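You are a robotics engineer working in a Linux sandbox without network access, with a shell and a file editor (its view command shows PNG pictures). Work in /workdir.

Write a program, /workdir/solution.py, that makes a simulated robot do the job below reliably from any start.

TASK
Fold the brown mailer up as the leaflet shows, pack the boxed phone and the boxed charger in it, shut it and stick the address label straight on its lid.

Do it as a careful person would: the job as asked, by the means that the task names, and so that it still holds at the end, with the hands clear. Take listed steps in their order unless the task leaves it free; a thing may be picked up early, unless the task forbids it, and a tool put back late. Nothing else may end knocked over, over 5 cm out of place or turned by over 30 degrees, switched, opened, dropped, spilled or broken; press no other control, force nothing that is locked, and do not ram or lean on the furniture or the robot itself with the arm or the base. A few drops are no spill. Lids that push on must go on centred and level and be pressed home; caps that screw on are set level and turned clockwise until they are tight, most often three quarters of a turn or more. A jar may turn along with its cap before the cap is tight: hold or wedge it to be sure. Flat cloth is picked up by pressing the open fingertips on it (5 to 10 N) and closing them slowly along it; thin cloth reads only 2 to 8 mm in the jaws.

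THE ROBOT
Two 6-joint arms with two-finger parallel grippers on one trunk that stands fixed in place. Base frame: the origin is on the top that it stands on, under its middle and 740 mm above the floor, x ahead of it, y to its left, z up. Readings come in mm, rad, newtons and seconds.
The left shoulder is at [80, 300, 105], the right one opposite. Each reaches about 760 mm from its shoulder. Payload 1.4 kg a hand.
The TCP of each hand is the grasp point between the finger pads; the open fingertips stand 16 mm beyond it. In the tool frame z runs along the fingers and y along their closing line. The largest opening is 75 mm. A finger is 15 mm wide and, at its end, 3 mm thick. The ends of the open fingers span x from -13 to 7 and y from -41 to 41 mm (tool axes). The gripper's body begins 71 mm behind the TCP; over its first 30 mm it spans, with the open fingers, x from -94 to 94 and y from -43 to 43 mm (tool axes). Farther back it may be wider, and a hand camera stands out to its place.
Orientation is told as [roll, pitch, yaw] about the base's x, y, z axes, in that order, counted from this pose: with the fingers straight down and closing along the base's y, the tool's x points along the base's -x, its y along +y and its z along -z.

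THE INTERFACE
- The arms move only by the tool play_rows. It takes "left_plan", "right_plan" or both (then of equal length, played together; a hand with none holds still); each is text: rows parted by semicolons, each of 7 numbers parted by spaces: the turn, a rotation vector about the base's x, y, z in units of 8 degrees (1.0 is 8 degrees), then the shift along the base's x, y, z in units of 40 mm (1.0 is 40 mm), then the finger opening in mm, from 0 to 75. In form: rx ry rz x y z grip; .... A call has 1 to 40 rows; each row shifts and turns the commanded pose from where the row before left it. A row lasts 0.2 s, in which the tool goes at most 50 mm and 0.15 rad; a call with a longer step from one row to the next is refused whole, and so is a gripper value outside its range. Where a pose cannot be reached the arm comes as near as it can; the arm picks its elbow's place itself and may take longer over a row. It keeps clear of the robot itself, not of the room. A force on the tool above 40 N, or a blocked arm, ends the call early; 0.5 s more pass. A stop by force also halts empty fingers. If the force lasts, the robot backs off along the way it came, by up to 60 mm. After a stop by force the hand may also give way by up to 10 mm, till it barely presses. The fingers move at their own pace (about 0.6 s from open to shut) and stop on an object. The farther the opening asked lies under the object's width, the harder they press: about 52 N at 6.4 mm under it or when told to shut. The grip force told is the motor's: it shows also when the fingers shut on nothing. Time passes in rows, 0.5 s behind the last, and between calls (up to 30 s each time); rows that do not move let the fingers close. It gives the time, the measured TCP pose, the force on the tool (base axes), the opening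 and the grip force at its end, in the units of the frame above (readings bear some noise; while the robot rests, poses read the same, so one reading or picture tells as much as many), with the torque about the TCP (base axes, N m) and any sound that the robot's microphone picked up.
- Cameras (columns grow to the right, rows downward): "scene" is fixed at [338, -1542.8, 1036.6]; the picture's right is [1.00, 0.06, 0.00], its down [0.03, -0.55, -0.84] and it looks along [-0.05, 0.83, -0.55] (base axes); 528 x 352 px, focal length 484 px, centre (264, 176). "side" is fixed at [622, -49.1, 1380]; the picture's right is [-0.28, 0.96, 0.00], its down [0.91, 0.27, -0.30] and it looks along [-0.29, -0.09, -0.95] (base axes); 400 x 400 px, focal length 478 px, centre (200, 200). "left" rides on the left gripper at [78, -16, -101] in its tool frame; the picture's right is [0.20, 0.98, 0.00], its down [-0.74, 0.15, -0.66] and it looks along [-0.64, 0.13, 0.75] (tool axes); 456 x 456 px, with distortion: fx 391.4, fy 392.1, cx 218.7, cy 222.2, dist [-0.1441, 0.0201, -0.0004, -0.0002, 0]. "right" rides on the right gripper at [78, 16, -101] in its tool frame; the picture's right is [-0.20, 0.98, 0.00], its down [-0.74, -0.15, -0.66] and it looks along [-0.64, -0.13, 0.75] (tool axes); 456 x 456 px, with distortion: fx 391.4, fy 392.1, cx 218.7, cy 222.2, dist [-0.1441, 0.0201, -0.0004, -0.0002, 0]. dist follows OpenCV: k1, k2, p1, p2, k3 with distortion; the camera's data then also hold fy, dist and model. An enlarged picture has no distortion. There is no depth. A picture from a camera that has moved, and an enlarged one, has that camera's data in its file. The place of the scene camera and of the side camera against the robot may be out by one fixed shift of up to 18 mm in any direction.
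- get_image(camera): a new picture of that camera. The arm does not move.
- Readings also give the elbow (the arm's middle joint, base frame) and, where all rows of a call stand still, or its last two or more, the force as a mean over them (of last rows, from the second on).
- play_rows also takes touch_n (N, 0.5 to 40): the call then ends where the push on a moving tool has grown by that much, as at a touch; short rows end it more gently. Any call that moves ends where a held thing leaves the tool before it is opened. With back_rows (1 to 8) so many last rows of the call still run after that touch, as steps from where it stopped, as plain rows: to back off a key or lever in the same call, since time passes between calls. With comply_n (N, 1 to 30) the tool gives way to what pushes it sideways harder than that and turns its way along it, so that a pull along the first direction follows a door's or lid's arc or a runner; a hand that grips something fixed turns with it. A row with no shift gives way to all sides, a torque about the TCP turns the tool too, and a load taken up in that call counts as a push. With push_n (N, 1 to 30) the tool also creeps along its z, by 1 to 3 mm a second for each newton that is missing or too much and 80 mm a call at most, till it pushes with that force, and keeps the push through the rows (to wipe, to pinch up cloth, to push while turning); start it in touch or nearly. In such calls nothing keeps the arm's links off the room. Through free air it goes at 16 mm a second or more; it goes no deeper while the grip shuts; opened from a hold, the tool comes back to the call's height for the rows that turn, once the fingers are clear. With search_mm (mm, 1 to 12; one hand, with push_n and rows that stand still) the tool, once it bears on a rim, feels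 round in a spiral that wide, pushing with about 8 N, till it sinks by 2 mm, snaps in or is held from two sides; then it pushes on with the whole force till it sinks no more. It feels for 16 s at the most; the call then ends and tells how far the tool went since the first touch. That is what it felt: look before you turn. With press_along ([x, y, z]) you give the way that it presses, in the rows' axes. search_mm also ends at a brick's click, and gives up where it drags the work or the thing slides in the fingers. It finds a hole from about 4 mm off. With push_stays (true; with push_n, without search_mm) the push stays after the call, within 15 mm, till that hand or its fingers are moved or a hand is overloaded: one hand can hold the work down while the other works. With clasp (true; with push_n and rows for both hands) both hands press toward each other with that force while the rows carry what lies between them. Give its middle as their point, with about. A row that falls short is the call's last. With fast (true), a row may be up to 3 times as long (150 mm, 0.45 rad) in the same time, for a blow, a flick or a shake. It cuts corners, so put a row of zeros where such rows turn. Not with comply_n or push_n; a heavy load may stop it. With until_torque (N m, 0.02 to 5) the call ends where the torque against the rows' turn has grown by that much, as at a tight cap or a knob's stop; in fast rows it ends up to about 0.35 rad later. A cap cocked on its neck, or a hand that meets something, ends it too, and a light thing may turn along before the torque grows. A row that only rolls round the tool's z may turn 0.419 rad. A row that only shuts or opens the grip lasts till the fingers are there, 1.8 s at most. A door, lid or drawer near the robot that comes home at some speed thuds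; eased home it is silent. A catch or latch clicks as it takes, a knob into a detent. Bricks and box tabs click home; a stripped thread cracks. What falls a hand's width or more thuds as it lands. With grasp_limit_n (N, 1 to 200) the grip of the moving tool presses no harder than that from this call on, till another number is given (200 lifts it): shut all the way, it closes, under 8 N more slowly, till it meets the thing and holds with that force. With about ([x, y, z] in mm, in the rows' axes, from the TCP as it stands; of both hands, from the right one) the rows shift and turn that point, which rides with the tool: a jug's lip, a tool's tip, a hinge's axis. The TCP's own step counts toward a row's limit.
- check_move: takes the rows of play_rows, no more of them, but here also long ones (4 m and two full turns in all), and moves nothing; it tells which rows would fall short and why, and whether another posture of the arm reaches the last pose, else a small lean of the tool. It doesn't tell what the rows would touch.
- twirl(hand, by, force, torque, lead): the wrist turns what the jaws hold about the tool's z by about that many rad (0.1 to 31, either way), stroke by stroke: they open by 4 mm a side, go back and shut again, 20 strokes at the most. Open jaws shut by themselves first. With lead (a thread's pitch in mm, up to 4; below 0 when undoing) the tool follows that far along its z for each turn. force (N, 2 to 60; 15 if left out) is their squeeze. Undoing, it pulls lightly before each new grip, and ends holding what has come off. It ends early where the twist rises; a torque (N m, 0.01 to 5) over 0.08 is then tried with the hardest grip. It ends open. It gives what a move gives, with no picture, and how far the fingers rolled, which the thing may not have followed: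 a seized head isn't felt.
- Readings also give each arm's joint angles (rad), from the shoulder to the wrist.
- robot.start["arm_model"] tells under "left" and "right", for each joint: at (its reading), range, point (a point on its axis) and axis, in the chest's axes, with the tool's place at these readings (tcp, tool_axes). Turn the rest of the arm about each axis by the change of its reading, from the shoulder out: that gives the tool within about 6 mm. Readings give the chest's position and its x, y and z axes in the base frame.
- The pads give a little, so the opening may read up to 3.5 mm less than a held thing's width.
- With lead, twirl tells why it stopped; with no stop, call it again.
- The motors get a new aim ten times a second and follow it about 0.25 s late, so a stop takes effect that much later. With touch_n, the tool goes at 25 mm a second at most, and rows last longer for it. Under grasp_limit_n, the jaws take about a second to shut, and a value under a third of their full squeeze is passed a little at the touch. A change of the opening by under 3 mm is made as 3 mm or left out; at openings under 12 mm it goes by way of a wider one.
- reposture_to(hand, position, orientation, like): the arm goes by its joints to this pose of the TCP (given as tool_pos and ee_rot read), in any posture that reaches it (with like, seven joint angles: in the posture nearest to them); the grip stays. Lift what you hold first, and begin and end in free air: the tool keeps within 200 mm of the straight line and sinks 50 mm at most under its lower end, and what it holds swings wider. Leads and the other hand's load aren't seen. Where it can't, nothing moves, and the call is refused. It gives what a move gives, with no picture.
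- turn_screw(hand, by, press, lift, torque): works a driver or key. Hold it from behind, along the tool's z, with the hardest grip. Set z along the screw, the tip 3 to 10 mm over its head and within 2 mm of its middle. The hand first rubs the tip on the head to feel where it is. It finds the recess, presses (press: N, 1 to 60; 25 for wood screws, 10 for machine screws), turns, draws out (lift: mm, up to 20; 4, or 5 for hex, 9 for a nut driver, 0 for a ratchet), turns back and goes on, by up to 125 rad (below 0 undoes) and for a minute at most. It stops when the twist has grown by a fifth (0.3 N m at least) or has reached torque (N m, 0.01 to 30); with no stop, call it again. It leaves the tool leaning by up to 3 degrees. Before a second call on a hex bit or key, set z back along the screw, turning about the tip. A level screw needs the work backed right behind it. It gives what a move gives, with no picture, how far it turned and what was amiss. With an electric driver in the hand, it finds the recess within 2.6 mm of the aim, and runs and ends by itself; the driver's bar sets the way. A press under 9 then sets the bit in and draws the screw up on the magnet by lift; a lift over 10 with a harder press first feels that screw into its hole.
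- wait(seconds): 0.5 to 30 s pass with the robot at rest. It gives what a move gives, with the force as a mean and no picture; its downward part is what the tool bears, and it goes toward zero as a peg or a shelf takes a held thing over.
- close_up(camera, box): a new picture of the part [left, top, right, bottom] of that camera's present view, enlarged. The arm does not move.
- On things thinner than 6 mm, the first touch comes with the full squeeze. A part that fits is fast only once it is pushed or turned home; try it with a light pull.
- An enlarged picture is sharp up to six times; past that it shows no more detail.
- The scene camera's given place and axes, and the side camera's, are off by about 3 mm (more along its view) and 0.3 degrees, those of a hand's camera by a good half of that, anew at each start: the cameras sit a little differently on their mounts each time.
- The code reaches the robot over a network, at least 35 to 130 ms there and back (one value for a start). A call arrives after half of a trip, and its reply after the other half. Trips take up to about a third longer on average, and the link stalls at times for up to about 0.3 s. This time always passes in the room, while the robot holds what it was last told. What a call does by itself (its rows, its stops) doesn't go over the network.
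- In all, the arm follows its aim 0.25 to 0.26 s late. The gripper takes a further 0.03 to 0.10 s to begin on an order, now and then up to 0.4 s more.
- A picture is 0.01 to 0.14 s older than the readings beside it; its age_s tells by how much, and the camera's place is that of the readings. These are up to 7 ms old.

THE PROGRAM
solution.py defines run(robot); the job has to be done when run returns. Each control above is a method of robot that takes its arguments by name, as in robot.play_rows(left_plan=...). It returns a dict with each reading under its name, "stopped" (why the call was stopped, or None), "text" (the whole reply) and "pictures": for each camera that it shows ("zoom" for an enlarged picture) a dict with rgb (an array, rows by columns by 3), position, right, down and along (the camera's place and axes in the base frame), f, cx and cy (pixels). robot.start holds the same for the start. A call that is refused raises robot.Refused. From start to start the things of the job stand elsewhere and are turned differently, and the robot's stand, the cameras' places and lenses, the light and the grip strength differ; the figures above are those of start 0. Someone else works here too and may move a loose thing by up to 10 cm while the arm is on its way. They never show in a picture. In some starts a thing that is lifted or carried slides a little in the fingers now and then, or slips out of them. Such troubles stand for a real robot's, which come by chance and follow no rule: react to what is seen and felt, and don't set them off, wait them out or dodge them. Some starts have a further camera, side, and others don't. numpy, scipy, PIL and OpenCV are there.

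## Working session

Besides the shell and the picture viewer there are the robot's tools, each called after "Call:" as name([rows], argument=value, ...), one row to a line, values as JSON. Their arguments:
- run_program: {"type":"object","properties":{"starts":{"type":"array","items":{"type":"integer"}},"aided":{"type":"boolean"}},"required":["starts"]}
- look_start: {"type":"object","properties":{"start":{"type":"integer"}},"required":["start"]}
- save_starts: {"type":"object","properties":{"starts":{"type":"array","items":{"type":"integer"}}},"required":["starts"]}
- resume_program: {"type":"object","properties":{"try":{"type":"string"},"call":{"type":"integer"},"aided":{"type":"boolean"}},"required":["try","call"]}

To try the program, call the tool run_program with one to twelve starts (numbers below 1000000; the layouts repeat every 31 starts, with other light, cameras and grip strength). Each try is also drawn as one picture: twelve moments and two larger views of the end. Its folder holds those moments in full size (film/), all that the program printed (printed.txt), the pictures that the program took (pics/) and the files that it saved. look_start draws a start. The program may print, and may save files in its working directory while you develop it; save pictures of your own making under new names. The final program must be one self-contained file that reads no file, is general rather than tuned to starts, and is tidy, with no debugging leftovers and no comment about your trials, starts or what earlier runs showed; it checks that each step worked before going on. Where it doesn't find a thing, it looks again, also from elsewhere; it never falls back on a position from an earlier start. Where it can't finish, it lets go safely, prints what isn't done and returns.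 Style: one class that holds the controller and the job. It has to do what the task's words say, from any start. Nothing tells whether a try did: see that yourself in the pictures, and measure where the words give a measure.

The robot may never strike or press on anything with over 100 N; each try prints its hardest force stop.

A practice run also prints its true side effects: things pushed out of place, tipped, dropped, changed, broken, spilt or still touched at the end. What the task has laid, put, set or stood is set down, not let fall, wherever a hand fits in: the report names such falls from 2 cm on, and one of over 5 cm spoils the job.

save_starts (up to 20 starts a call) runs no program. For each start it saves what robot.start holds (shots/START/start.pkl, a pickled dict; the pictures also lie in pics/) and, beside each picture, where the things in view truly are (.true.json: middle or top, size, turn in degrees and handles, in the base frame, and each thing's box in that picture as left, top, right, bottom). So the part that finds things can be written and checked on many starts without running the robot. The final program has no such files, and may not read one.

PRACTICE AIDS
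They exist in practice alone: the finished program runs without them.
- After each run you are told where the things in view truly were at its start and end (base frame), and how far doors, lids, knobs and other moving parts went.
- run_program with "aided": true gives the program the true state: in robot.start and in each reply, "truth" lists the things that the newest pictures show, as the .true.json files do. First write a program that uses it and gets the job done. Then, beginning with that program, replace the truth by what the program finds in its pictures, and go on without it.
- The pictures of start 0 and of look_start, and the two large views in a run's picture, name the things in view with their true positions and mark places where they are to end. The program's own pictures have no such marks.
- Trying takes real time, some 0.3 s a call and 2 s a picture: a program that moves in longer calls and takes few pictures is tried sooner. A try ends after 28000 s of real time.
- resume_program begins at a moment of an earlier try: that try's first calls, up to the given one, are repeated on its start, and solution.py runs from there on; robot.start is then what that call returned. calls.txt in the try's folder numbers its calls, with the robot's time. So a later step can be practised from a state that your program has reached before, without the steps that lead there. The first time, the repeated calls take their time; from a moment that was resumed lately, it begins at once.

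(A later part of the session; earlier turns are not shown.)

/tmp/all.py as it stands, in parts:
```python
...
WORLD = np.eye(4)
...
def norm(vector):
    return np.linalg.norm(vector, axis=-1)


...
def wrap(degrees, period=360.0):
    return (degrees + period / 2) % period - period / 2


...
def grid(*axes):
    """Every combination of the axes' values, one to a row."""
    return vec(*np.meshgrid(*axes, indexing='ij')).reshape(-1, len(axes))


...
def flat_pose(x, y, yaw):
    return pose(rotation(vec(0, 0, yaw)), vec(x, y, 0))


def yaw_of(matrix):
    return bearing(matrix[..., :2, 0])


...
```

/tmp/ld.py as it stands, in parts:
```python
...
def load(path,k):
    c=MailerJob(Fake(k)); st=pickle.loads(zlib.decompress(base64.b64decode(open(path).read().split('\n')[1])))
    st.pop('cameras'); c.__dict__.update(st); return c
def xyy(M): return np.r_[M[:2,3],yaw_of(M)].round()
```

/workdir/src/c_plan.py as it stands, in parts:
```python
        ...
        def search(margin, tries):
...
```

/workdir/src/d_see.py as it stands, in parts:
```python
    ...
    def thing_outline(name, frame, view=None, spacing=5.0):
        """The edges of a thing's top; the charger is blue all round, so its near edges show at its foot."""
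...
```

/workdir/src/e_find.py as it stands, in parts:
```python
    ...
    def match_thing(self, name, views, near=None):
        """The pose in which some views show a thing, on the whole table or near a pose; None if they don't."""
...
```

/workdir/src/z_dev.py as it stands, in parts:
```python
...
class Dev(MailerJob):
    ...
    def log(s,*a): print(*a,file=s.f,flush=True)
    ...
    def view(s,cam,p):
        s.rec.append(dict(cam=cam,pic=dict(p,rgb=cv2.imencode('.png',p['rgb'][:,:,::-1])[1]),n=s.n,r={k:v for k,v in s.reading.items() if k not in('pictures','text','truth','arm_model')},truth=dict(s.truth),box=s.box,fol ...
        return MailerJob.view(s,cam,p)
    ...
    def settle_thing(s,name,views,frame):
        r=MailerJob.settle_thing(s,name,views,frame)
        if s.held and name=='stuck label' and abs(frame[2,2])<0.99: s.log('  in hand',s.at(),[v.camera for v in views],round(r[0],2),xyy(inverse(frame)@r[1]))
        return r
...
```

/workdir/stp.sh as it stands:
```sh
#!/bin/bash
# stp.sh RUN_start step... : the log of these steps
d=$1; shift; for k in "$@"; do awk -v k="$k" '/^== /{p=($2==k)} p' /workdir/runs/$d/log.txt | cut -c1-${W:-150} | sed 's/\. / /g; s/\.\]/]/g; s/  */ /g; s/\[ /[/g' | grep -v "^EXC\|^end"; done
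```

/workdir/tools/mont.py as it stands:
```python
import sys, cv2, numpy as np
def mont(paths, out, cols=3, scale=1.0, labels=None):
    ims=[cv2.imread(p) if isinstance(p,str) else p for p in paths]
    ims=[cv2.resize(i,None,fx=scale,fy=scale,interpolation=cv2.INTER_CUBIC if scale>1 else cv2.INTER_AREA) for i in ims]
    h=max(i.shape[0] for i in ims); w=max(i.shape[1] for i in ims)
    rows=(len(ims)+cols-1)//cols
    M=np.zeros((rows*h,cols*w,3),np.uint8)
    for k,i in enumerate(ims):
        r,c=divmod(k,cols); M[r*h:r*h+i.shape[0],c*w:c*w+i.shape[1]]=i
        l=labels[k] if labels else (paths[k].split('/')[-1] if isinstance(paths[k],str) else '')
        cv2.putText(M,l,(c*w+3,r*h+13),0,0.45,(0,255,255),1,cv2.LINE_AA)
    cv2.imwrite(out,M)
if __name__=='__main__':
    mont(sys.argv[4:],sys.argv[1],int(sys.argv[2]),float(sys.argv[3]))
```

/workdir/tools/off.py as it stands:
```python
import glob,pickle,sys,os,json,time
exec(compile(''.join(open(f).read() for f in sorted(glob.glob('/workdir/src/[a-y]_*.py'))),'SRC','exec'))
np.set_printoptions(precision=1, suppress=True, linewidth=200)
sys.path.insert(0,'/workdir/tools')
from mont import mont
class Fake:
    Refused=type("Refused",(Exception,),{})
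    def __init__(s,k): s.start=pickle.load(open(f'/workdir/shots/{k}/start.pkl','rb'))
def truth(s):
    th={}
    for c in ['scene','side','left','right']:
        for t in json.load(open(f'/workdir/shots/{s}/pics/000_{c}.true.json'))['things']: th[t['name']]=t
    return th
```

```bash
cd /workdir; for k in 195 197 199 205 206 208 209; do echo "#### $k"; grep edge runs/106_start$k/log.txt | head -1|cut -c1-30;  W=190 ./stp.sh 106_start$k 14 15 16 17 18 | grep -v "^ at\|in hand"| head -42; done
```

```text
#### 195
  edge 415 wall 438 phone [-2.
== 14 pack the phone #460 1043s
#460 1043s carry r[66 -25 36] to [352 -201 -48]
 T#473 1090s [355 -202 -48] err [-2 3 -1] 
#482 1104s do r cost 0.2/0.2
 T#491 1122s [355 -202 -48] err [-2 3 -1] 
== 15 pack the charger #492 1125s
#501 1137s do r cost 0.0/0.0
 T#510 1154s [355 -202 -48] err [-2 3 -1] 
== 16 shut the lid #511 1157s
#511 1157s do r cost 2.7/1.2 hold [-70 0 36] z [0.6 -0 -0.8]
 T#521 1188s [354 -200 -48] lid=50
#521 1188s do r cost 2.8/1.2 hold [-70 -0 36] z [0.6 -0 -0.8]
 T#544 1232s [352 -197 -48] err [-1 3 -1] lid=92 flap=88(+10) w-=96(+9)
== 17 stick the label on #545 1236s
#554 1257s do r cost 0.9/0.0 hold [-18 28 70] z [0.4 -0.2 -0.9]
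 T#577 1295s [352 -197 -49] err [-1 2 0] flap=89(+9) w-=96(+9)
 label [-2.6 20.4 -3.1] [-3.5 20.3 64 ] -2.0 2
== 18 press the label down #578 1298s
#578 1298s do r cost 0.0/0.0
 T#585 1322s [352 -197 -49] err [-1 2 0] flap=89(+9) w-=96(+9)
 label [-2.5 20.4 -2.8] [-3.5 20.3 64 ] -2.0 2
#### 197
  edge 425 wall 437 phone [-3.
== 14 pack the phone #454 1032s
#454 1032s carry r[66 -55 36] to [331 -157 -40]
 T#464 1081s [333 -154 -39] err [-2 2 -1] 
#473 1094s do r cost 0.0/0.0
 T#483 1111s [333 -154 -39] err [-2 2 -1] 
== 15 pack the charger #484 1114s
#492 1126s do r cost 0.0/0.0
 T#503 1145s [333 -154 -39] err [-2 2 -1] 
== 16 shut the lid #504 1148s
#504 1148s do r cost 3.2/1.2 hold [-70 0 36] z [0.6 0 -0.8]
 T#513 1176s [335 -155 -40] lid=49
#513 1176s do r cost 3.1/1.2 hold [-70 -0 36] z [0.6 -0 -0.8]
 T#538 1217s [332 -151 -40] lid=91 flap=88 w-=97(+10)
== 17 stick the label on #539 1221s
 >> #544 1228s right hand out of reach: row 7 (row 7: the arm would meet the other arm; short by 6.0 mm and 0.0 rad)
 >> #547 1231s right hand out of reach: row 2 (row 2: the arm would meet the other arm; short by 3.0 mm and 0.0 rad)
#547 1231s do r cost 0.2/0.0 hold [-18 28 70] z [0.2 -0.1 -1 ]
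 T#567 1264s [332 -152 -41] w-=97(+10)
 label [-0.3 18.2 -1.2] [-0.1 18.4 65 ] -1.0 2
== 18 press the label down #568 1267s
#568 1267s do r cost 0.0/0.0
 T#576 1289s [332 -152 -41] w-=97(+10)
 label [0.3 18.1 -1.6] [-0.1 18.4 64 ] -1.0 2
#### 199
  edge 415 wall 634 phone [-0.
== 14 pack the phone #427 959s
#427 959s carry r[66 55 36] to [358 -88 32]
 T#437 998s [356 -86 33] 
#446 1011s do r cost 0.0/0.0
 T#457 1028s [356 -86 33] 
== 15 pack the charger #458 1031s
#467 1060s do r cost 4.5/1.6
 T#477 1076s [356 -86 33] 
== 16 shut the lid #478 1079s
#478 1079s do l cost 3.3/2.3 hold [-70 0 36] z [0.6 0 -0.8]
 T#488 1108s [358 -89 35] lid=50
#488 1108s do l cost 2.4/1.2 hold [-70 0 36] z [0.6 0 -0.8]
 T#517 1153s [354 -93 35] lid=91 flap=88(+22) w+=95(+13) w-=97(+9)
== 17 stick the label on #518 1157s
#529 1173s do l cost 4.4/4.2 hold [18 12 70] z [0.2 0.1 -1 ]
 T#548 1205s q [354 -93 35] flap=88(+22) w+=95(+13) w-=97(+9)
 SETBACK #548 1205s Refused('the controller broke the call off; the robot may have moved') attempt:1892>look:2025>look:1188>clear_view:760>park:756>travel:691>move:2063>move:537>call:1968>c
 >> #549 1213s left hand out of reach: row 10 (row 10: joint 4 at its end (1 is at the shoulder); short by 12.0 mm and 0.07 rad)
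 T#554 1221s [354 -93 35] flap=88(+22) w+=95(+13) w-=97(+9)
 label [-0.1 21.6 -2.9] [-0.9 21.4 64 ] -2.0 2
== 18 press the label down #555 1224s
#555 1224s do r cost 0.0/0.0
 T#562 1240s [354 -93 35] flap=88(+22) w+=95(+13) w-=97(+9)
 label [-0.2 21.6 -2.9] [-0.9 21.4 64 ] -2.0 2
#### 205
  edge 415 wall 535 phone [0.6
== 14 pack the phone #429 1027s
#429 1027s carry r[66 -25 36] to [344 -37 30]
 T#441 1079s [345 -35 31] 
#449 1092s do r cost 0.2/0.2
 T#459 1111s [345 -35 31] 
== 15 pack the charger #460 1114s
#469 1128s do r cost 0.0/0.0
 T#480 1147s [345 -35 31] 
== 16 shut the lid #481 1150s
#481 1150s do l cost 2.5/1.2 hold [-70 -0 36] z [0.6 0 -0.8]
 T#490 1179s [350 -32 32] err [2 1 -0] lid=50 flap=70
#490 1179s do l cost 2.1/1.2 hold [-70 -0 36] z [0.6 -0 -0.8]
 T#517 1225s [350 -33 31] err [2 2 0] lid=92(-5) flap=88(+11)
== 17 stick the label on #518 1230s
#528 1245s do l cost 4.3/4.2 hold [-24 9 70] z [0 0 -1]
 T#552 1283s [350 -33 31] err [2 2 0] lid=91(-5) flap=88(+11)
 label [0.5 23 0.6] [1.4 23.7 64 ] 1.0 2
== 18 press the label down #553 1287s
#553 1287s do l cost 0.0/0.0
 T#560 1308s [350 -33 31] err [2 2 0] flap=88(+11)
 label [0.6 23 0.7] [2.2 23.2 64 ] 1.0 2
#### 206
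  edge 417 wall 437 phone [-0.
== 14 pack the phone #438 1064s
#438 1064s carry r[66 55 36] to [343 -99 14]
 T#448 1111s [343 -100 14] 
 SETBACK #458 1126s RuntimeError('the fingers missed the phone') attempt:1891>pack:1769>pick_up:1757>require:324
 T#461 1128s [343 -100 14] 
 SETBACK #465 1134s RuntimeError('the phone was moved') attempt:1891>pack:1769>pick_up:1750>come_near:1720>require:324
 T#468 1138s [343 -100 14] 
#476 1150s do r cost 0.7/0.7
 T#485 1171s [343 -100 14] 
== 15 pack the charger #486 1174s
#495 1188s do r cost 0.2/0.2
 T#504 1204s [343 -100 14] 
== 16 shut the lid #505 1206s
#505 1206s do l cost 3.6/2.3 hold [-70 0 36] z [0.6 -0 -0.8]
 T#513 1234s [350 -102 15] lid=49 w+=95(+5)
#513 1234s do l cost 3.9/2.3 hold [-70 0 36] z [0.6 0 -0.8]
 T#543 1278s [348 -104 15] lid=91 flap=88(+10) w+=95(+5)
== 17 stick the label on #544 1282s
#553 1300s do r cost 1.1/0.9 hold [-18 28 70] z [0.1 -0.2 -1 ]
 T#575 1338s [348 -104 15] lid=91(-6) flap=89(+10) w+=95(+6)
 label [-2 18.3 -3.2] [-1.4 18 64 ] -3.0 2
== 18 press the label down #576 1341s
#576 1341s do r cost 0.0/0.0
 T#583 1358s [348 -104 15] lid=91(-6) flap=88(+10) w+=95(+6)
 label [-2.2 18.5 -3.1] [-2.4 18.2 64 ] -3.0 2
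#### 208
  edge 413 wall 420 phone [-0.
== 14 pack the phone #419 961s
#419 961s carry r[66 55 36] to [364 -118 30]
 T#430 1008s [367 -119 30] 
#438 1023s do r cost 0.2/0.2
 T#447 1039s [367 -119 30] 
== 15 pack the charger #448 1042s
#456 1053s do r cost 0.0/0.0
 T#466 1070s [367 -119 30] 
== 16 shut the lid #467 1074s
#467 1074s do l cost 3.6/2.3 hold [-70 0 36] z [0.6 0 -0.8]
 >> #469 1079s left hand out of reach: row 17 (row 17: the arm is stretched; short by 11.0 mm and 0.017 rad)
 SETBACK #472 1084s RuntimeError('the mailer was moved') attempt:1891>follow:2079>follow:1445>require:324
 T#476 1090s [384 -110 27] 
#476 1090s do l cost 3.3/2.3 hold [-70 -0 36] z [0.6 0 -0.8]
 T#485 1120s [388 -112 29] lid=50
#485 1120s do l cost 3.1/2.3 hold [-70 0 36] z [0.6 -0 -0.8]
 T#520 1177s [382 -112 31] lid=91 flap=88 w+=97(+5)
== 17 stick the label on #521 1181s
#531 1197s do r cost 4.5/4.2 hold [-18 28 70] z [-0 -0.2 -1 ]
 T#551 1233s [382 -112 31] w+=97(+5)
 label [1.1 17.5 -0.7] [0.9 17 64 ] -1.0 2
== 18 press the label down #552 1236s
#552 1236s do r cost 0.0/0.0
 T#559 1252s [382 -112 31] lid=91(-5) w+=97(+5)
 label [1 17.4 -0.7] [0.9 17 64 ] -1.0 2
#### 209
  edge 415 wall 439 phone [-1.
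== 14 pack the phone #441 1058s
#441 1058s carry r[66 -25 36] to [352 -19 32]
 T#453 1105s [355 -23 32] err [-1 3 1] 
#461 1119s do r cost 0.0/0.0
 T#472 1137s [355 -23 32] err [-1 3 0] 
== 15 pack the charger #473 1140s
#482 1151s do r cost 0.0/0.0
 T#493 1169s [355 -23 32] err [-1 3 1] 
== 16 shut the lid #494 1172s
#494 1172s do l cost 2.4/1.2 hold [-70 -0 36] z [0.6 -0 -0.8]
 T#504 1201s [385 -6 33] err [-0 3 -0] lid=49
#504 1201s do l cost 2.7/1.2 hold [-70 0 36] z [0.6 -0 -0.8]
 T#531 1242s [381 -8 33] err [-0 3 0] lid=92(-6) flap=88
== 17 stick the label on #532 1246s
#540 1261s do l cost 1.0/0.9 hold [-18 12 70] z [0.2 -0 -1 ]
 T#560 1291s [381 -7 33] err [-1 3 0] 
 label [0.3 22.3 1.1] [0.8 23.3 64 ] 2.0 2
== 18 press the label down #561 1294s
#561 1294s do l cost 0.0/0.0
 T#568 1315s [381 -7 33] err [-1 3 0] lid=91(-6)
 label [0.6 22.1 1 ] [0.8 23.3 64 ] 2.0 2
```

```bash
cd /workdir; ls runs/106_start204 | head -50 | tr '\n' ' '; echo; sed -n '484,490p' runs/106_start204/calls.txt | cut -c1-260; echo; sed -n '475,481p' runs/106_start203/calls.txt | cut -c1-260; cat /tmp/ld.py; cat tools/pk.py
```

```text
calls.txt film film.png log.txt mark_01.txt mark_02.txt mark_03.txt mark_04.txt mark_05.txt mark_06.txt mark_07.txt mark_08.txt mark_09.txt mark_10.txt mark_11.txt mark_12.txt mark_13.txt mark_14.txt mark_15.txt mark_16.txt pics printed.txt rec.pkl solution.py 
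484 1166.8 s wait
485 1172.4 s play_rows
486 1172.5 s close_up
487 1181.2 s play_rows
488 1187.8 s wait
489 1191.2 s play_rows
490 1194.3 s play_rows

475 1123.8 s wait
476 1125.3 s play_rows
477 1129.9 s play_rows
478 1129.9 s close_up
479 1138.5 s play_rows
480 1145.1 s wait
481 1148.4 s play_rows
exec(open('/workdir/tools/off.py').read())
import pickle, zlib, base64
def load(path,k):
    c=MailerJob(Fake(k)); st=pickle.loads(zlib.decompress(base64.b64decode(open(path).read().split('\n')[1])))
    st.pop('cameras'); c.__dict__.update(st); return c
def xyy(M): return np.r_[M[:2,3],yaw_of(M)].round()
# pk.py RUN n1 n2 ... : montage of the recorded views at these calls
import sys,pickle,glob,cv2
sys.path.insert(0,'/workdir/tools'); from mont import mont
d=glob.glob('/workdir/runs/'+sys.argv[1]+'*')[0]; R=pickle.load(open(d+'/rec.pkl','rb')); ims=[];L=[]
for n in sys.argv[2:]:
    r=min(R,key=lambda r:abs(r['n']-int(n))); ims.append(cv2.imdecode(r['pic']['rgb'],1)); L.append(f"{r['n']} {r['cam']}")
ims=[cv2.resize(i,None,fx=420/i.shape[0],fy=420/i.shape[0],interpolation=cv2.INTER_AREA) for i in ims]
mont(ims,'/workdir/view/a.png',min(3,len(ims)),1.0,L)
```

```bash
cd /workdir; cat > /tmp/s1.py <<'E'
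exec(open('/tmp/ld.py').read())
import glob,re
np.set_printoptions(precision=1,suppress=True,linewidth=200)
for d in sorted(glob.glob('runs/106_*')+glob.glob('runs/087_*')):
    L=open(d+'/log.txt').read().split('\n')
    i=[k for k,l in enumerate(L) if 'shut the lid' in l and l.startswith('==')]
    if not i: continue
    k=int(L[i[0]].split()[1]); st=pickle.loads(zlib.decompress(base64.b64decode(open(f'{d}/mark_{k:02}.txt').read().split('\n')[1])))
    do=[l for l in L[i[0]:] if ' do ' in l][0]; T=[l for l in L[i[0]:] if l.startswith('  T#')][0]
    F=st['F1']; 
    print(d[5:],xyy(st['box']),'edge',round(st['edge']),'lid',F['lid'],round(st['folds']['lid']),'flap',F['flap'],round(st['folds']['flap']),do.split('do')[1][:16],re.sub(r' +',' ',T)[:60])
E
python3 /tmp/s1.py
```

```text
087_start155 [313. -23.  46.] edge 416 lid -27.3 -26 flap 69.2 69  l cost 3.4/2.3   T#496 1131s [317. -24. 47.] lid=51
087_start156 [ 348. -125.   19.] edge 417 lid -29.7 -29 flap 67.4 68  l cost 3.6/2.3   T#506 1172s [ 349. -126. 19.] lid=49 flap=70
087_start158 [317. -22. -14.] edge 417 lid -27.0 -26 flap 65.4 64  l cost 2.4/1.2   T#538 1308s [328. -22. 25.] 
087_start159 [356. -47.  31.] edge 415 lid -33.8 -35 flap 68.8 68  l cost 2.7/1.2   T#497 1162s [361. -50. 34.] err [ 1. 3. -0.] lid=49
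087_start161 [327.  11.  34.] edge 366 lid -32.1 -33 flap 69.3 68  l cost 2.5/1.2   T#495 1144s [333. 12. 36.] lid=49
087_start162 [365. -22. -21.] edge 419 lid -11.6 -11 flap 62.3 59  r cost 3.1/2.3   T#576 1350s [365. -23. -21.] lid=48 flap=66
087_start163 [368. -17.  16.] edge 416 lid -31.1 -32 flap 68.4 71  l cost 3.9/2.3   T#511 1206s [376. -22. 17.] err [ 0. 3. -0.] lid=48
087_start167 [344. -26.  27.] edge 414 lid -38.8 -39 flap 67.1 67  l cost 2.7/1.2   T#568 1299s [350. -25. 28.] lid=49 flap=72
106_start195 [ 353. -199.  -49.] edge 415 lid -30.9 -32 flap 69.2 71  r cost 2.7/1.2   T#521 1188s [ 354. -200. -48.] lid=50
106_start197 [ 331. -152.  -40.] edge 425 lid -42.8 -43 flap 70.8 71  r cost 3.2/1.2   T#513 1176s [ 335. -155. -40.] lid=49
106_start199 [355. -87.  33.] edge 415 lid -32.3 -32 flap 70.9 69  l cost 3.3/2.3   T#488 1108s [358. -89. 35.] lid=50
106_start201 [342. -70.  10.] edge 366 lid -33.8 -35 flap 64.6 65  l cost 4.3/2.3   T#527 1230s q0.00,0.00,0.00 [389. 187. -56.] err [ -47. -25
106_start202 [ 367. -105.   22.] edge 418 lid -44.2 -45 flap 70.6 72  l cost 3.6/2.3   T#558 1237s q0.00,0.26,0.00 [477. -17. -10.] err [-110. -88
106_start203 [ 367. -110.   34.] edge 417 lid -37.7 -39 flap 71.7 72  l cost 3.9/2.3   T#495 1180s q0.00,0.00,0.00 [ 437. -173. 98.] err [-70. 63.
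106_start204 [370. -88.  26.] edge 415 lid -39.8 -40 flap 70.6 72  l cost 3.0/2.3   T#500 1211s q0.00,0.03,0.00 [400. 7. -15.] err [-30. -95. 4
106_start205 [346. -34.  31.] edge 415 lid -32.5 -33 flap 65.8 65  l cost 2.5/1.2   T#490 1179s [350. -32. 32.] err [ 2. 1. -0.] lid=50 flap=70
106_start206 [ 342. -100.   15.] edge 417 lid -32.7 -33 flap 69.8 70  l cost 3.6/2.3   T#513 1234s [ 350. -102. 15.] lid=49 w+=95(+5)
106_start208 [ 365. -119.   30.] edge 413 lid -28.6 -28 flap 69.8 67  l cost 3.6/2.3   T#476 1090s [ 384. -110. 27.] 
106_start209 [354. -20.  33.] edge 415 lid -42.4 -43 flap 70.7 71  l cost 2.4/1.2   T#504 1201s [385. -6. 33.] err [-0. 3. -0.] lid=49
```

View /workdir/runs/106_start204/film.png

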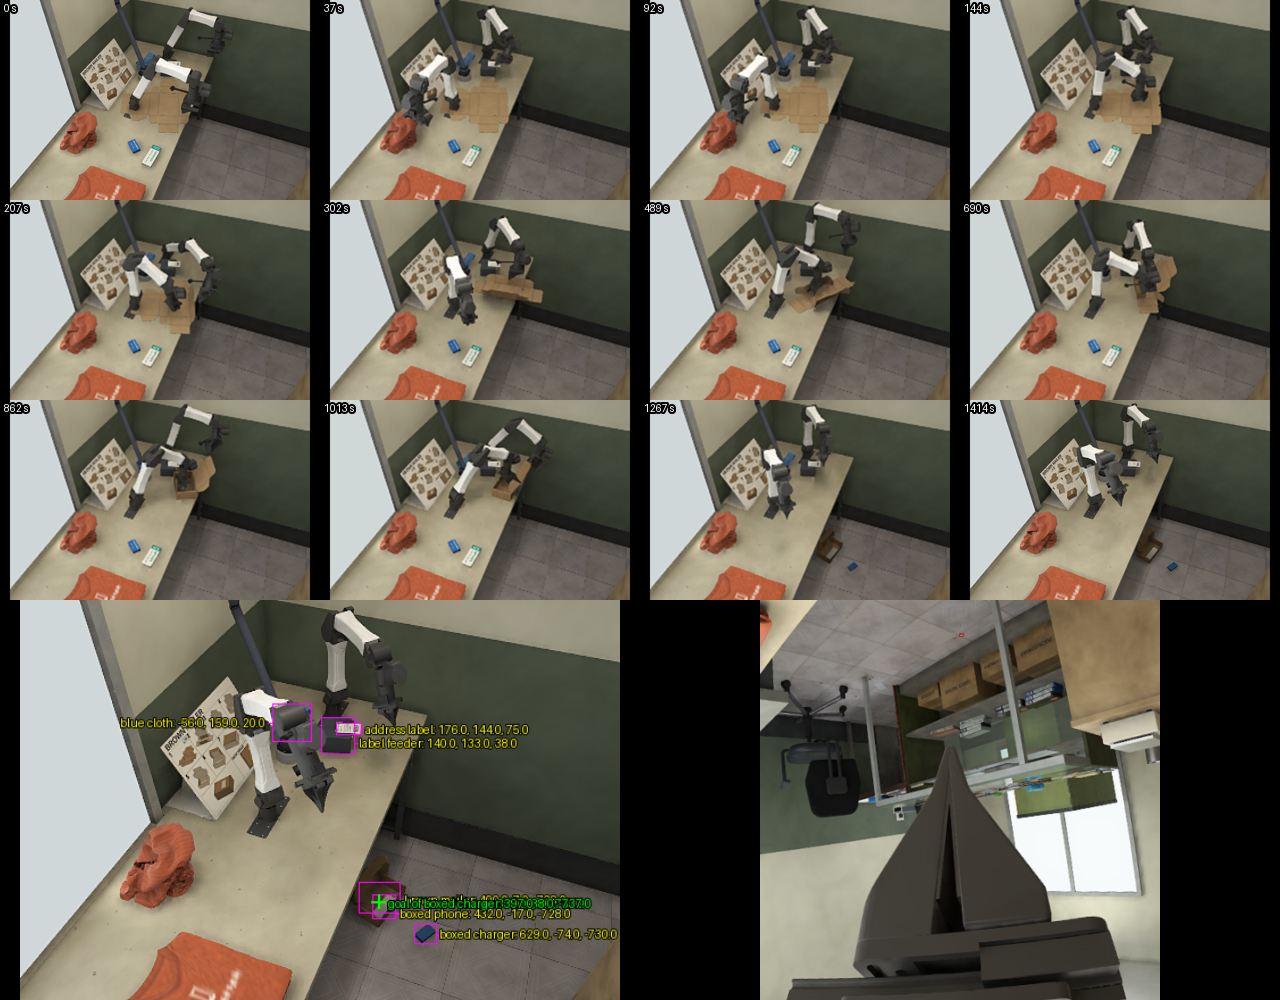

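```bash
cd /workdir; cut -c1-200 runs/106_start200/log.txt | sed 's/\. / /g; s/\.\]/]/g; s/  */ /g; s/\[ /[/g' | head -90
```

```text
 seek label #42 81s
 -> False #62 198s phone [-0.8 0.7 -0.2] charger [-1.6 0.9 1.1]
 T#62 198s survey [238 -233 6] 
 edge 418 wall 437 phone [-0.8 0.7 -0.2] charger [-1.6 0.9 1.1]
== 1 raise the front wall #63 208s
#63 208s carry l[40 125 8] r[40 -125 8] to [298 -143 26]
 T#80 255s [299 -159 18] 
#80 255s do l cost 3.7/1.3 hold [-20 -70 7] z [0.3 0.1 -0.9]
 T#97 296s [299 -159 18] front=62
== 2 raise the back wall #98 300s
#98 300s carry r[84 -55 36] to [329 -97 -102]
 T#109 328s [271 -172 -56] front=71
#109 328s carry r[78 -55 36] to [316 -110 -106]
 T#120 353s [292 -163 -90] 
#120 353s carry r[78 -55 36] to [293 -131 -110]
 T#130 373s [288 -139 -110] 
#130 373s do l cost 1.4/0.0 hold [33 15 7] z [-0.2 -0 -1 ]
 T#147 423s [288 -138 -110] back=50
== 3 crease the back wall #148 426s
#148 426s do l cost 0.7/0.0 hold [33 -0 7] z [-0.2 0 -1 ]
 >> #157 444s the right forearm leant on something, up to 4 N
 T#170 473s [287 -138 -110] back=89 lid=-36 flap=-2 be+=-42 be-=-43
== 4 crease the front wall #171 476s
#171 476s do r cost 0.3/0.0 hold [-30 10 7] z [0 0 -1]
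 T#191 533s [291 -132 -110] front=96 back=86 fe+=-42 fe-=-42
== 5 fold a front ear in #192 539s
#192 539s carry r[63 -25 36] to [306 -10 -150]
 T#202 560s [324 -39 -123] front=102(-5) be-=-36(-5)
#202 560s carry r[62 -25 36] to [325 -7 -153]
 >> #211 579s stopped in row 1 (right hand): the held thing left the tool
 T#214 582s [338 -28 -119] 
#214 582s do r cost 2.4/0.0 hold [30 -40 7] z [0 0 -1]
 T#231 637s [338 -29 -119] front=84 fe+=92 w-=0(+5)
== 6 fold a back ear in #232 641s
#232 641s carry r[69 25 36] to [323 93 -159]
 T#242 670s [289 80 -120] front=92 back=94(-7) lid=-34(+13) flap=-1(-14) be-=-71(+35) w-=0(+5)
#242 670s carry r[66 25 36] to [305 82 -150]
 T#253 693s [289 72 -121] err [1 2 -0] back=85 be-=-63(+21)
#253 693s carry r[65 -25 36] to [275 44 -141]
 T#264 715s [259 43 -132] be-=-54(+12)
#264 715s do r cost 3.4/0.0 hold [30 -40 7] z [0 0 -1]
 T#281 768s [259 42 -132] be+=89 be-=-54(+12)
== 7 roll a side wall in #282 771s
#282 771s do r cost 1.0/0.0 hold [-10 -55 7] z [0 0 -1]
 >> #299 819s stopped in row 2 (right hand): the held thing left the tool
 >> #302 823s stopped in row 2 (right hand): the held thing left the tool
 >> #309 838s stopped in row 5 (right hand): the held thing left the tool
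 >> #318 847s heard: click, click
 T#325 863s [260 43 -132] back=91 lid=-38 o+=90 r+=81 i+=98 be-=-54(+12)
== 8 fold a front ear in #326 866s
#326 866s carry r[66 55 36] to [306 -15 149]
 T#335 886s [303 -14 149] flap=-1(-5) be-=-54(+13)
#335 886s do l cost 0.7/0.0 hold [30 40 7] z [0 0 -1]
 >> #344 906s stopped in row 5 (left hand): the force on the tool passed its limit at 56 N
 T#350 914s [303 -14 149] flap=-1(-6) be-=-37
#350 914s do l cost 0.7/0.0 hold [30 40 7] z [0 0 -1]
 >> #358 932s stopped in row 5 (left hand): the force on the tool passed its limit at 57 N
 T#363 939s [303 -14 149] flap=-1(-6)
#363 939s do l cost 0.7/0.0 hold [30 40 7] z [0 0 -1]
 >> #372 956s stopped in row 5 (left hand): the force on the tool passed its limit at 54 N
 T#377 964s [303 -14 149] 
#377 964s do l cost 0.7/0.0 hold [30 40 7] z [0 0 -1]
 >> #385 980s stopped in row 5 (left hand): the force on the tool passed its limit at 57 N
 T#391 989s [303 -14 149] flap=-1(-5)
#391 989s do l cost 0.7/0.0 hold [30 40 7] z [0 0 -1]
 >> #399 1006s stopped in row 5 (left hand): the force on the tool passed its limit at 62 N
 T#405 1014s [303 -14 149] 
#405 1014s do l cost 0.7/0.0 hold [30 40 7] z [0 0 -1]
 >> #413 1031s stopped in row 5 (left hand): the force on the tool passed its limit at 61 N
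 T#418 1039s [303 -13 149] 
NOTE Giving up: cannot fold a front ear in: six tries failed.
NOTE Not done: folding the mailer, packing the phone, packing the charger, shutting the mailer, sticking the label on straight.
end #418 1039s real 1501 cpu 180
```

View /workdir/runs/106_start200/film.png

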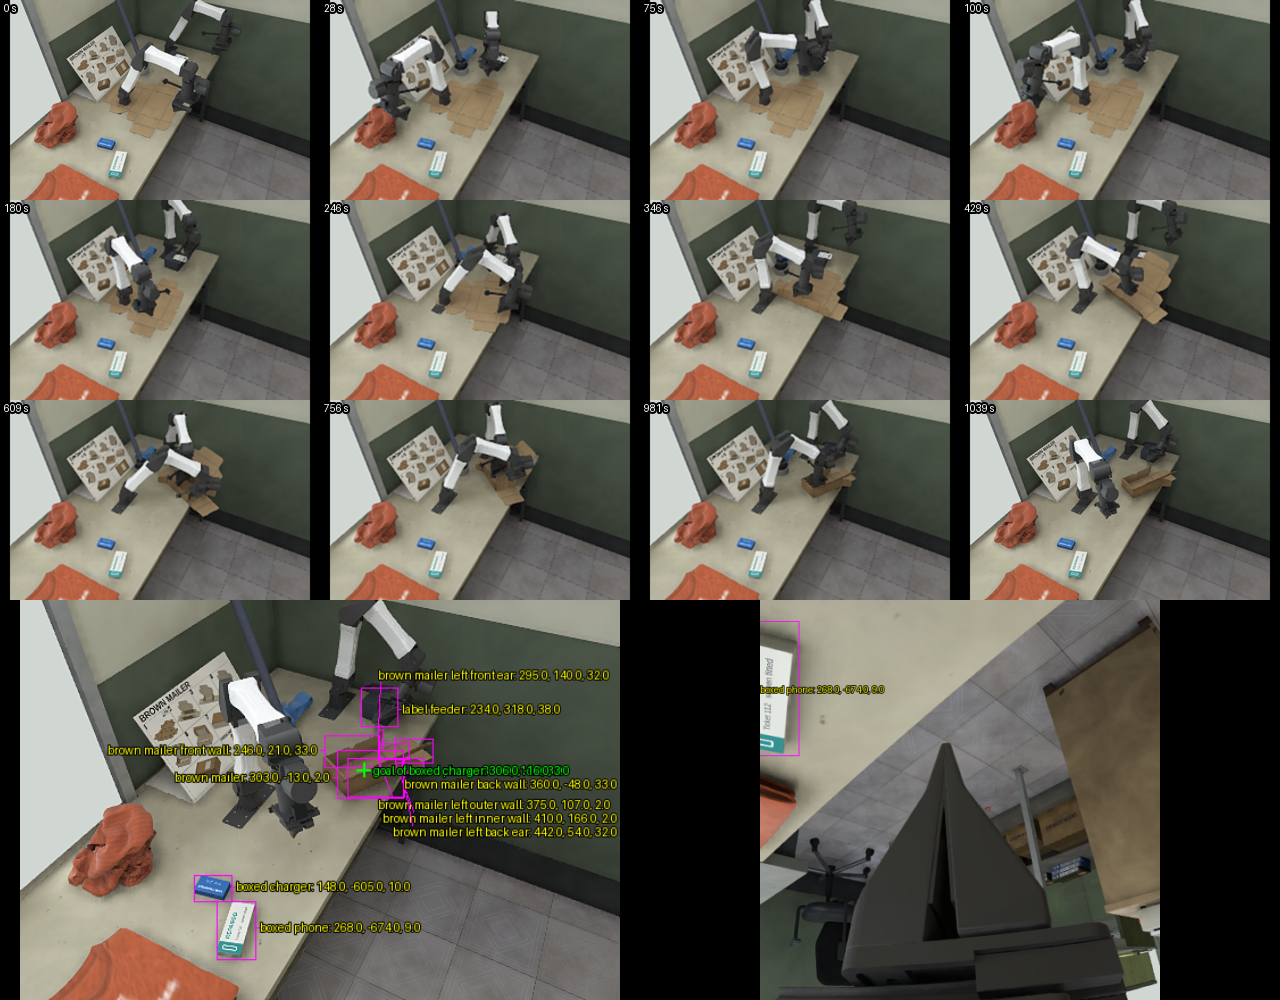

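```bash
cd /workdir; cat > /tmp/s2.py <<'E'
import pickle
R=pickle.load(open('runs/106_start200/rec.pkl','rb'))
for r in R:
    if r['n']<64:
        t=r['truth'].get('address label'); f=r['truth'].get('label feeder')
        print(r['n'],r['cam'],t and (t['centre'],t['yaw'],t['at']), f and (f['centre'],f['yaw'],f['at']))
E
python3 /tmp/s2.py; cat tools/off.py | head -60; ls tools
```

```text
0 side ([211.0, 172.0, 75.0], 86.0, 0) ([173.0, 174.0, 38.0], 86.0, 0)
0 scene ([211.0, 172.0, 75.0], 86.0, 0) ([173.0, 174.0, 38.0], 86.0, 0)
3 side ([211.0, 172.0, 75.0], 86.0, 3) ([173.0, 174.0, 38.0], 86.0, 3)
4 scene ([211.0, 172.0, 75.0], 86.0, 4) ([173.0, 174.0, 38.0], 86.0, 4)
6 left ([211.0, 172.0, 75.0], 86.0, 6) ([173.0, 174.0, 38.0], 86.0, 6)
8 left ([211.0, 172.0, 75.0], 86.0, 8) ([173.0, 174.0, 38.0], 86.0, 6)
11 left ([211.0, 172.0, 75.0], 86.0, 11) ([173.0, 174.0, 38.0], 86.0, 11)
13 left ([211.0, 172.0, 75.0], 86.0, 13) ([173.0, 174.0, 38.0], 86.0, 13)
15 left ([211.0, 172.0, 75.0], 86.0, 15) ([173.0, 174.0, 38.0], 86.0, 15)
17 left ([211.0, 172.0, 75.0], 86.0, 17) ([173.0, 174.0, 38.0], 86.0, 17)
19 left ([211.0, 172.0, 75.0], 86.0, 19) ([173.0, 174.0, 38.0], 86.0, 19)
21 left ([211.0, 172.0, 75.0], 86.0, 21) ([173.0, 174.0, 38.0], 86.0, 21)
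24 right ([211.0, 172.0, 75.0], 86.0, 24) ([173.0, 174.0, 38.0], 86.0, 24)
26 right ([211.0, 172.0, 75.0], 86.0, 26) ([173.0, 174.0, 38.0], 86.0, 26)
28 right ([211.0, 172.0, 75.0], 86.0, 28) ([173.0, 174.0, 38.0], 86.0, 28)
30 right ([211.0, 172.0, 75.0], 86.0, 30) ([173.0, 174.0, 38.0], 86.0, 30)
32 right ([211.0, 172.0, 75.0], 86.0, 32) ([173.0, 174.0, 38.0], 86.0, 32)
34 right ([211.0, 172.0, 75.0], 86.0, 34) ([173.0, 174.0, 38.0], 86.0, 34)
36 right ([211.0, 172.0, 75.0], 86.0, 36) ([173.0, 174.0, 38.0], 86.0, 36)
38 right ([211.0, 172.0, 75.0], 86.0, 38) ([173.0, 174.0, 38.0], 86.0, 38)
40 side ([211.0, 172.0, 75.0], 86.0, 40) ([173.0, 174.0, 38.0], 86.0, 40)
41 side ([211.0, 172.0, 75.0], 86.0, 41) ([173.0, 174.0, 38.0], 86.0, 41)
42 scene ([211.0, 172.0, 75.0], 86.0, 42) ([173.0, 174.0, 38.0], 86.0, 42)
43 side ([211.0, 172.0, 75.0], 86.0, 43) ([173.0, 174.0, 38.0], 86.0, 43)
44 scene ([211.0, 172.0, 75.0], 86.0, 44) ([173.0, 174.0, 38.0], 86.0, 44)
46 side ([211.0, 172.0, 75.0], 86.0, 46) ([173.0, 174.0, 38.0], 86.0, 46)
47 scene ([211.0, 172.0, 75.0], 86.0, 47) ([173.0, 174.0, 38.0], 86.0, 47)
48 side ([211.0, 172.0, 75.0], 86.0, 48) ([173.0, 174.0, 38.0], 86.0, 48)
49 scene ([211.0, 172.0, 75.0], 86.0, 49) ([173.0, 174.0, 38.0], 86.0, 49)
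51 right ([211.0, 172.0, 75.0], 86.0, 51) ([173.0, 174.0, 38.0], 86.0, 51)
53 left ([211.0, 172.0, 75.0], 86.0, 53) ([173.0, 174.0, 38.0], 86.0, 53)
56 right ([211.0, 172.0, 75.0], 86.0, 56) ([173.0, 174.0, 38.0], 86.0, 56)
58 right ([211.0, 172.0, 75.0], 86.0, 58) ([173.0, 174.0, 38.0], 86.0, 58)
60 left ([211.0, 172.0, 75.0], 86.0, 60) ([173.0, 174.0, 38.0], 86.0, 60)
62 right ([211.0, 172.0, 75.0], 86.0, 62) ([173.0, 174.0, 38.0], 86.0, 62)
import glob,pickle,sys,os,json,time
exec(compile(''.join(open(f).read() for f in sorted(glob.glob('/workdir/src/[a-y]_*.py'))),'SRC','exec'))
np.set_printoptions(precision=1, suppress=True, linewidth=200)
sys.path.insert(0,'/workdir/tools')
from mont import mont
class Fake:
    Refused=type("Refused",(Exception,),{})
    def __init__(s,k): s.start=pickle.load(open(f'/workdir/shots/{k}/start.pkl','rb'))
def truth(s):
    th={}
    for c in ['scene','side','left','right']:
        for t in json.load(open(f'/workdir/shots/{s}/pics/000_{c}.true.json'))['things']: th[t['name']]=t
    return th
cal.py
dry.py
ed.py
ft.py
looks.py
mont.py
off.py
pk.py
probe.py
sim.py
st.py
sub.py
sum.py
vs.py
vt.py
```

```bash
cd /workdir; cat tools/vt.py | head -50; python3 tools/pk.py 106_start200 0 41 42 46 47 53 60 3 6
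```

```text
# vt.py pattern... : run track on recorded looks
exec(open('/workdir/tools/looks.py').read())
cams=('scene',) if 'S' in sys.argv else ('side','scene')
M=[]; prev={}; D=[]; E=[]; T=[]
for L in looks([a for a in sys.argv[1:] if a!='S']):
    c,views,B,F,fresh,touched=prep(L,prev.get(L.run),cams); prior=dict(c.folds); d0=xyy(c.box)-xyy(B); t=time.time(); ok=c.track(views,c.state(),touched); T.append(time.time()-t)
    d,e=report(c,B,F,fresh); prev[L.run]=F; D.append(d); E.append([e[n] for n in HINGES])
    bad=[n for n in HINGES if abs(e[n])>(5.5 if n in('front','back','lid') else 11)]
    M+=[c.quality[1]]
    if not ok or bad or norm(d[:2])>4 or abs(d[2])>1.5: print(L.run,L.n,f'{c.quality[0]} {c.quality[1]:.2f}',d.round(1),*[f"{short(n)}{'*'*(n in touched)}{'?'*(n not in fresh)} {prior[n]:.0f}>{c.folds[n]:.0f}/{F[n]:.0f}"+(f'm{min(c.margins[n],999):.0f}' if n in c.margins else '') for n in bad],'TILT'*bool(L.recs[1]['truth']['brown mailer']['tilt']),flush=True)
D=np.array(D);E=np.array(E); print(len(D),'pose rms',np.sqrt((D**2).mean(0)).round(1),'med',np.median(abs(D),0),'t',np.round(np.mean(T),1)); print(*[f"{short(n)}:{v:.1f}" for n,v in zip(HINGES,np.percentile(abs(E),90,axis=0))])
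print('support',np.percentile(M,[0,2,5,10,50]).round(2).tolist())
```

View /workdir/view/a.png

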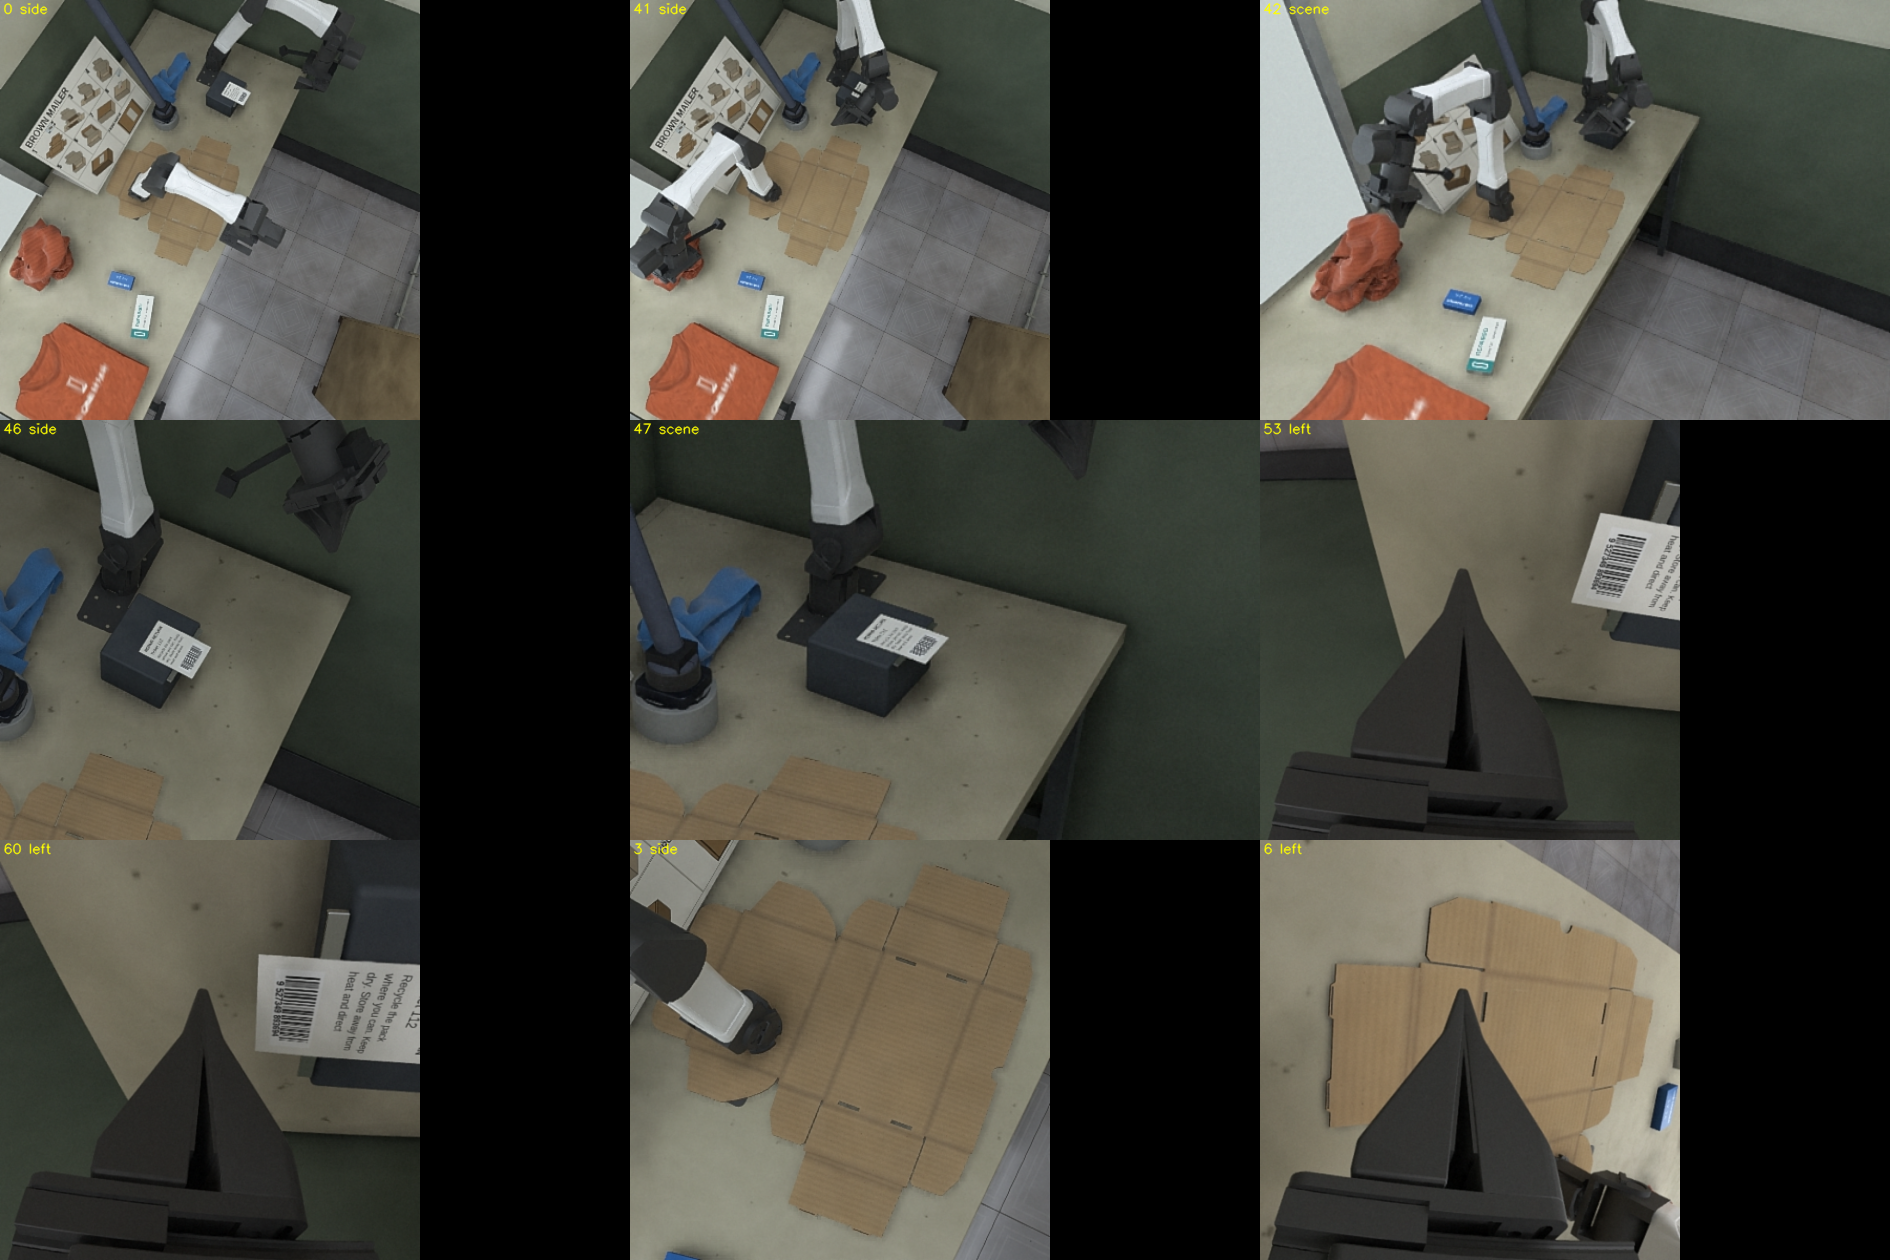

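```bash
cd /workdir; cat tools/looks.py | head -40; cat > /tmp/s3.py <<'E'
exec(open('/tmp/ld.py').read())
def views_of(run,k,ns):
    R=pickle.load(open(f'runs/{run}/rec.pkl','rb')); c=load(f'runs/{run}/mark_01.txt',k); V=[]
    for r in R:
        if r['n'] in ns:
            c.reading=r['r']; V.append(c.view(r['cam'],dict(r['pic'],rgb=cv2.imdecode(r['pic']['rgb'],1)[:,:,::-1].copy())))
    return c,V,R
if __name__=='__main__':
    c,V,R=views_of('106_start200',14,(0,41,42,46,47))
    T=flat_pose(211,172,-4)
    for vs in (V[:2],V[2:4],V[:4],V[4:]):
        s,f=c.settle_thing('label',vs,T); print([v.camera for v in vs],round(s,2),xyy(f))
        sweep=grid(range(40, 460, 12), range(-850, 620, 12), range(0, 360, 18))
        fr=c.search(vs, lambda _: c.thing_outline('label', WORLD, None, 16), flat_pose(*sweep.T), 9)
        d=norm((fr-T)[:,:3,3])+abs(wrap(yaw_of(fr)+4)); print('  rank',np.flatnonzero(d<25)[:3], [xyy(x) for x in fr[:4]], c.match_thing('label',vs))
E
python3 /tmp/s3.py
```

```text
# looks(): recorded looks with prior and truth
exec(open('/workdir/tools/off.py').read())
src=open('/workdir/src/z_dev.py').read(); exec(src[src.index('SKIP='):src.index('class Proxy')])
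def looks(pats):
    out=[]
    for pat in pats:
      for d in sorted(glob.glob('/workdir/runs/'+pat+'*')):
        try: R=pickle.load(open(d+'/rec.pkl','rb'))
        except Exception: continue
        for a,b in zip(R,R[1:]):
            if a['cam']=='side' and b['cam']=='scene' and b['n']==a['n']+1 and a['things'] and 'brown mailer' in b['truth'] and a['pic']['f']>500 and b['pic']['f']<4200 and norm(a['box']-b['box']).max()<1e-6:
                out.append(Record(run=d.split('/')[-1],k=int(d.split('start')[-1]),n=b['n'],recs=[a,b]))
    return out
CACHE={}
def load(L,cams=('side','scene')):
    a=L.recs[-1]
    if L.k not in CACHE: CACHE[L.k]=MailerJob(Fake(L.k))
    c=CACHE[L.k]; c.reading=a['r']; c.errors=a['err']; c.box=a['box']; c.folds=dict(a['folds']); c.things=dict(a['things']); c.edge=a['edge']
    c.load=dict.fromkeys(HANDS,np.zeros((0,4)))
    views=[c.view(r['cam'],dict(r['pic'],rgb=cv2.imdecode(r['pic']['rgb'],1)[:,:,::-1].copy())) for r in L.recs if r['cam'] in cams]
    B,F=true_state(a['truth'],c.box); fresh={k for k in true_state({k:t for k,t in a['truth'].items() if t['at']>=a['n']-1 or k=='brown mailer'},c.box)[1]}
    return c,views,B,{**c.folds,**F},fresh
def draw(c,view,box,folds,gain=None):
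    im=np.nan_to_num(np.exp(view.colour)-6,nan=60).clip(0,255).astype(np.uint8)[:,:,::-1].copy()
    o=c.mailer_outline(view,box,folds); p=c.project(view,o.points)[0]
    st=np.nanmax(np.nan_to_num(c.contrast(view,o,np.linspace(-1.5,1.5,5),2.0)[0],nan=-9),1)
    for q,s,seen,sh in zip(p,st,o.seen,o.shade):
        if seen and s>-9: cv2.circle(im,tuple(int(v) for v in q),2,((0,255,0) if not sh else (255,255,0)) if s>0.5 else ((0,0,255) if not sh else (255,0,255)),-1)
    return im
def tones(L):
    key=('tone',L.k,L.run[:3]>='078')
    if key not in CACHE:
        run=L.run if pickle.load(open(f'/workdir/runs/{L.run}/rec.pkl','rb'))[0]['n']==0 else sorted(d for d in glob.glob('/workdir/runs/0[67]*_start%d'%L.k) if os.path.exists(d+'/rec.pkl') and d[-12:]<L.run+'~' and os.path.exists(d+'/mark_01.txt') and d.split('/')[-1]<L.run)[-1].split('/')[-1]
        R=pickle.load(open(f'/workdir/runs/{run}/rec.pkl','rb')); j=[i for i,r in enumerate(R) if r['things']][0]; full=[r for r in R[:j] if r['cam'] in('side','scene') and r['pic']['f']<600]
        V=[]
        for r in full:
            c,v,B,F,_=load(Record(k=L.k,recs=[dict(r,err=R[j]['err'],box=R[j-1]['box'],truth=R[j]['truth'])])); V+=v
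        c.tones={}; c.backdrop=[c.learn_tone(v) for v in V]; CACHE[key]=c.tones,c.backdrop
    return CACHE[key]
def row(B,F): return np.r_[xyy(B),[F[n] for n in HINGES]]
['side', 'scene'] 0.64 [211. 175.  -1.]
  rank [0 2 3] [array([208., 170.,   0.]), array([196., 170.,  72.]), array([208., 182.,   0.]), array([208., 170., -18.])] None
['side', 'scene'] 0.15 [199. 185.  11.]
  rank [ 81 113 304] [array([184., 122., 108.]), array([208., 122.,  90.]), array([220., 122.,  72.]), array([208., 134.,  90.])] None
['side', 'scene', 'side', 'scene'] 0.65 [211. 175.  -1.]
  rank [0 1 4] [array([208., 170.,   0.]), array([208., 182.,   0.]), array([196., 170.,  72.]), array([196., 170.,  90.])] None
['side', 'scene'] 0.66 [211. 174.  -3.]
  rank [0 1 2] [array([208., 170.,   0.]), array([208., 182.,   0.]), array([208., 170., -18.]), array([220., 182.,   0.])] None
```

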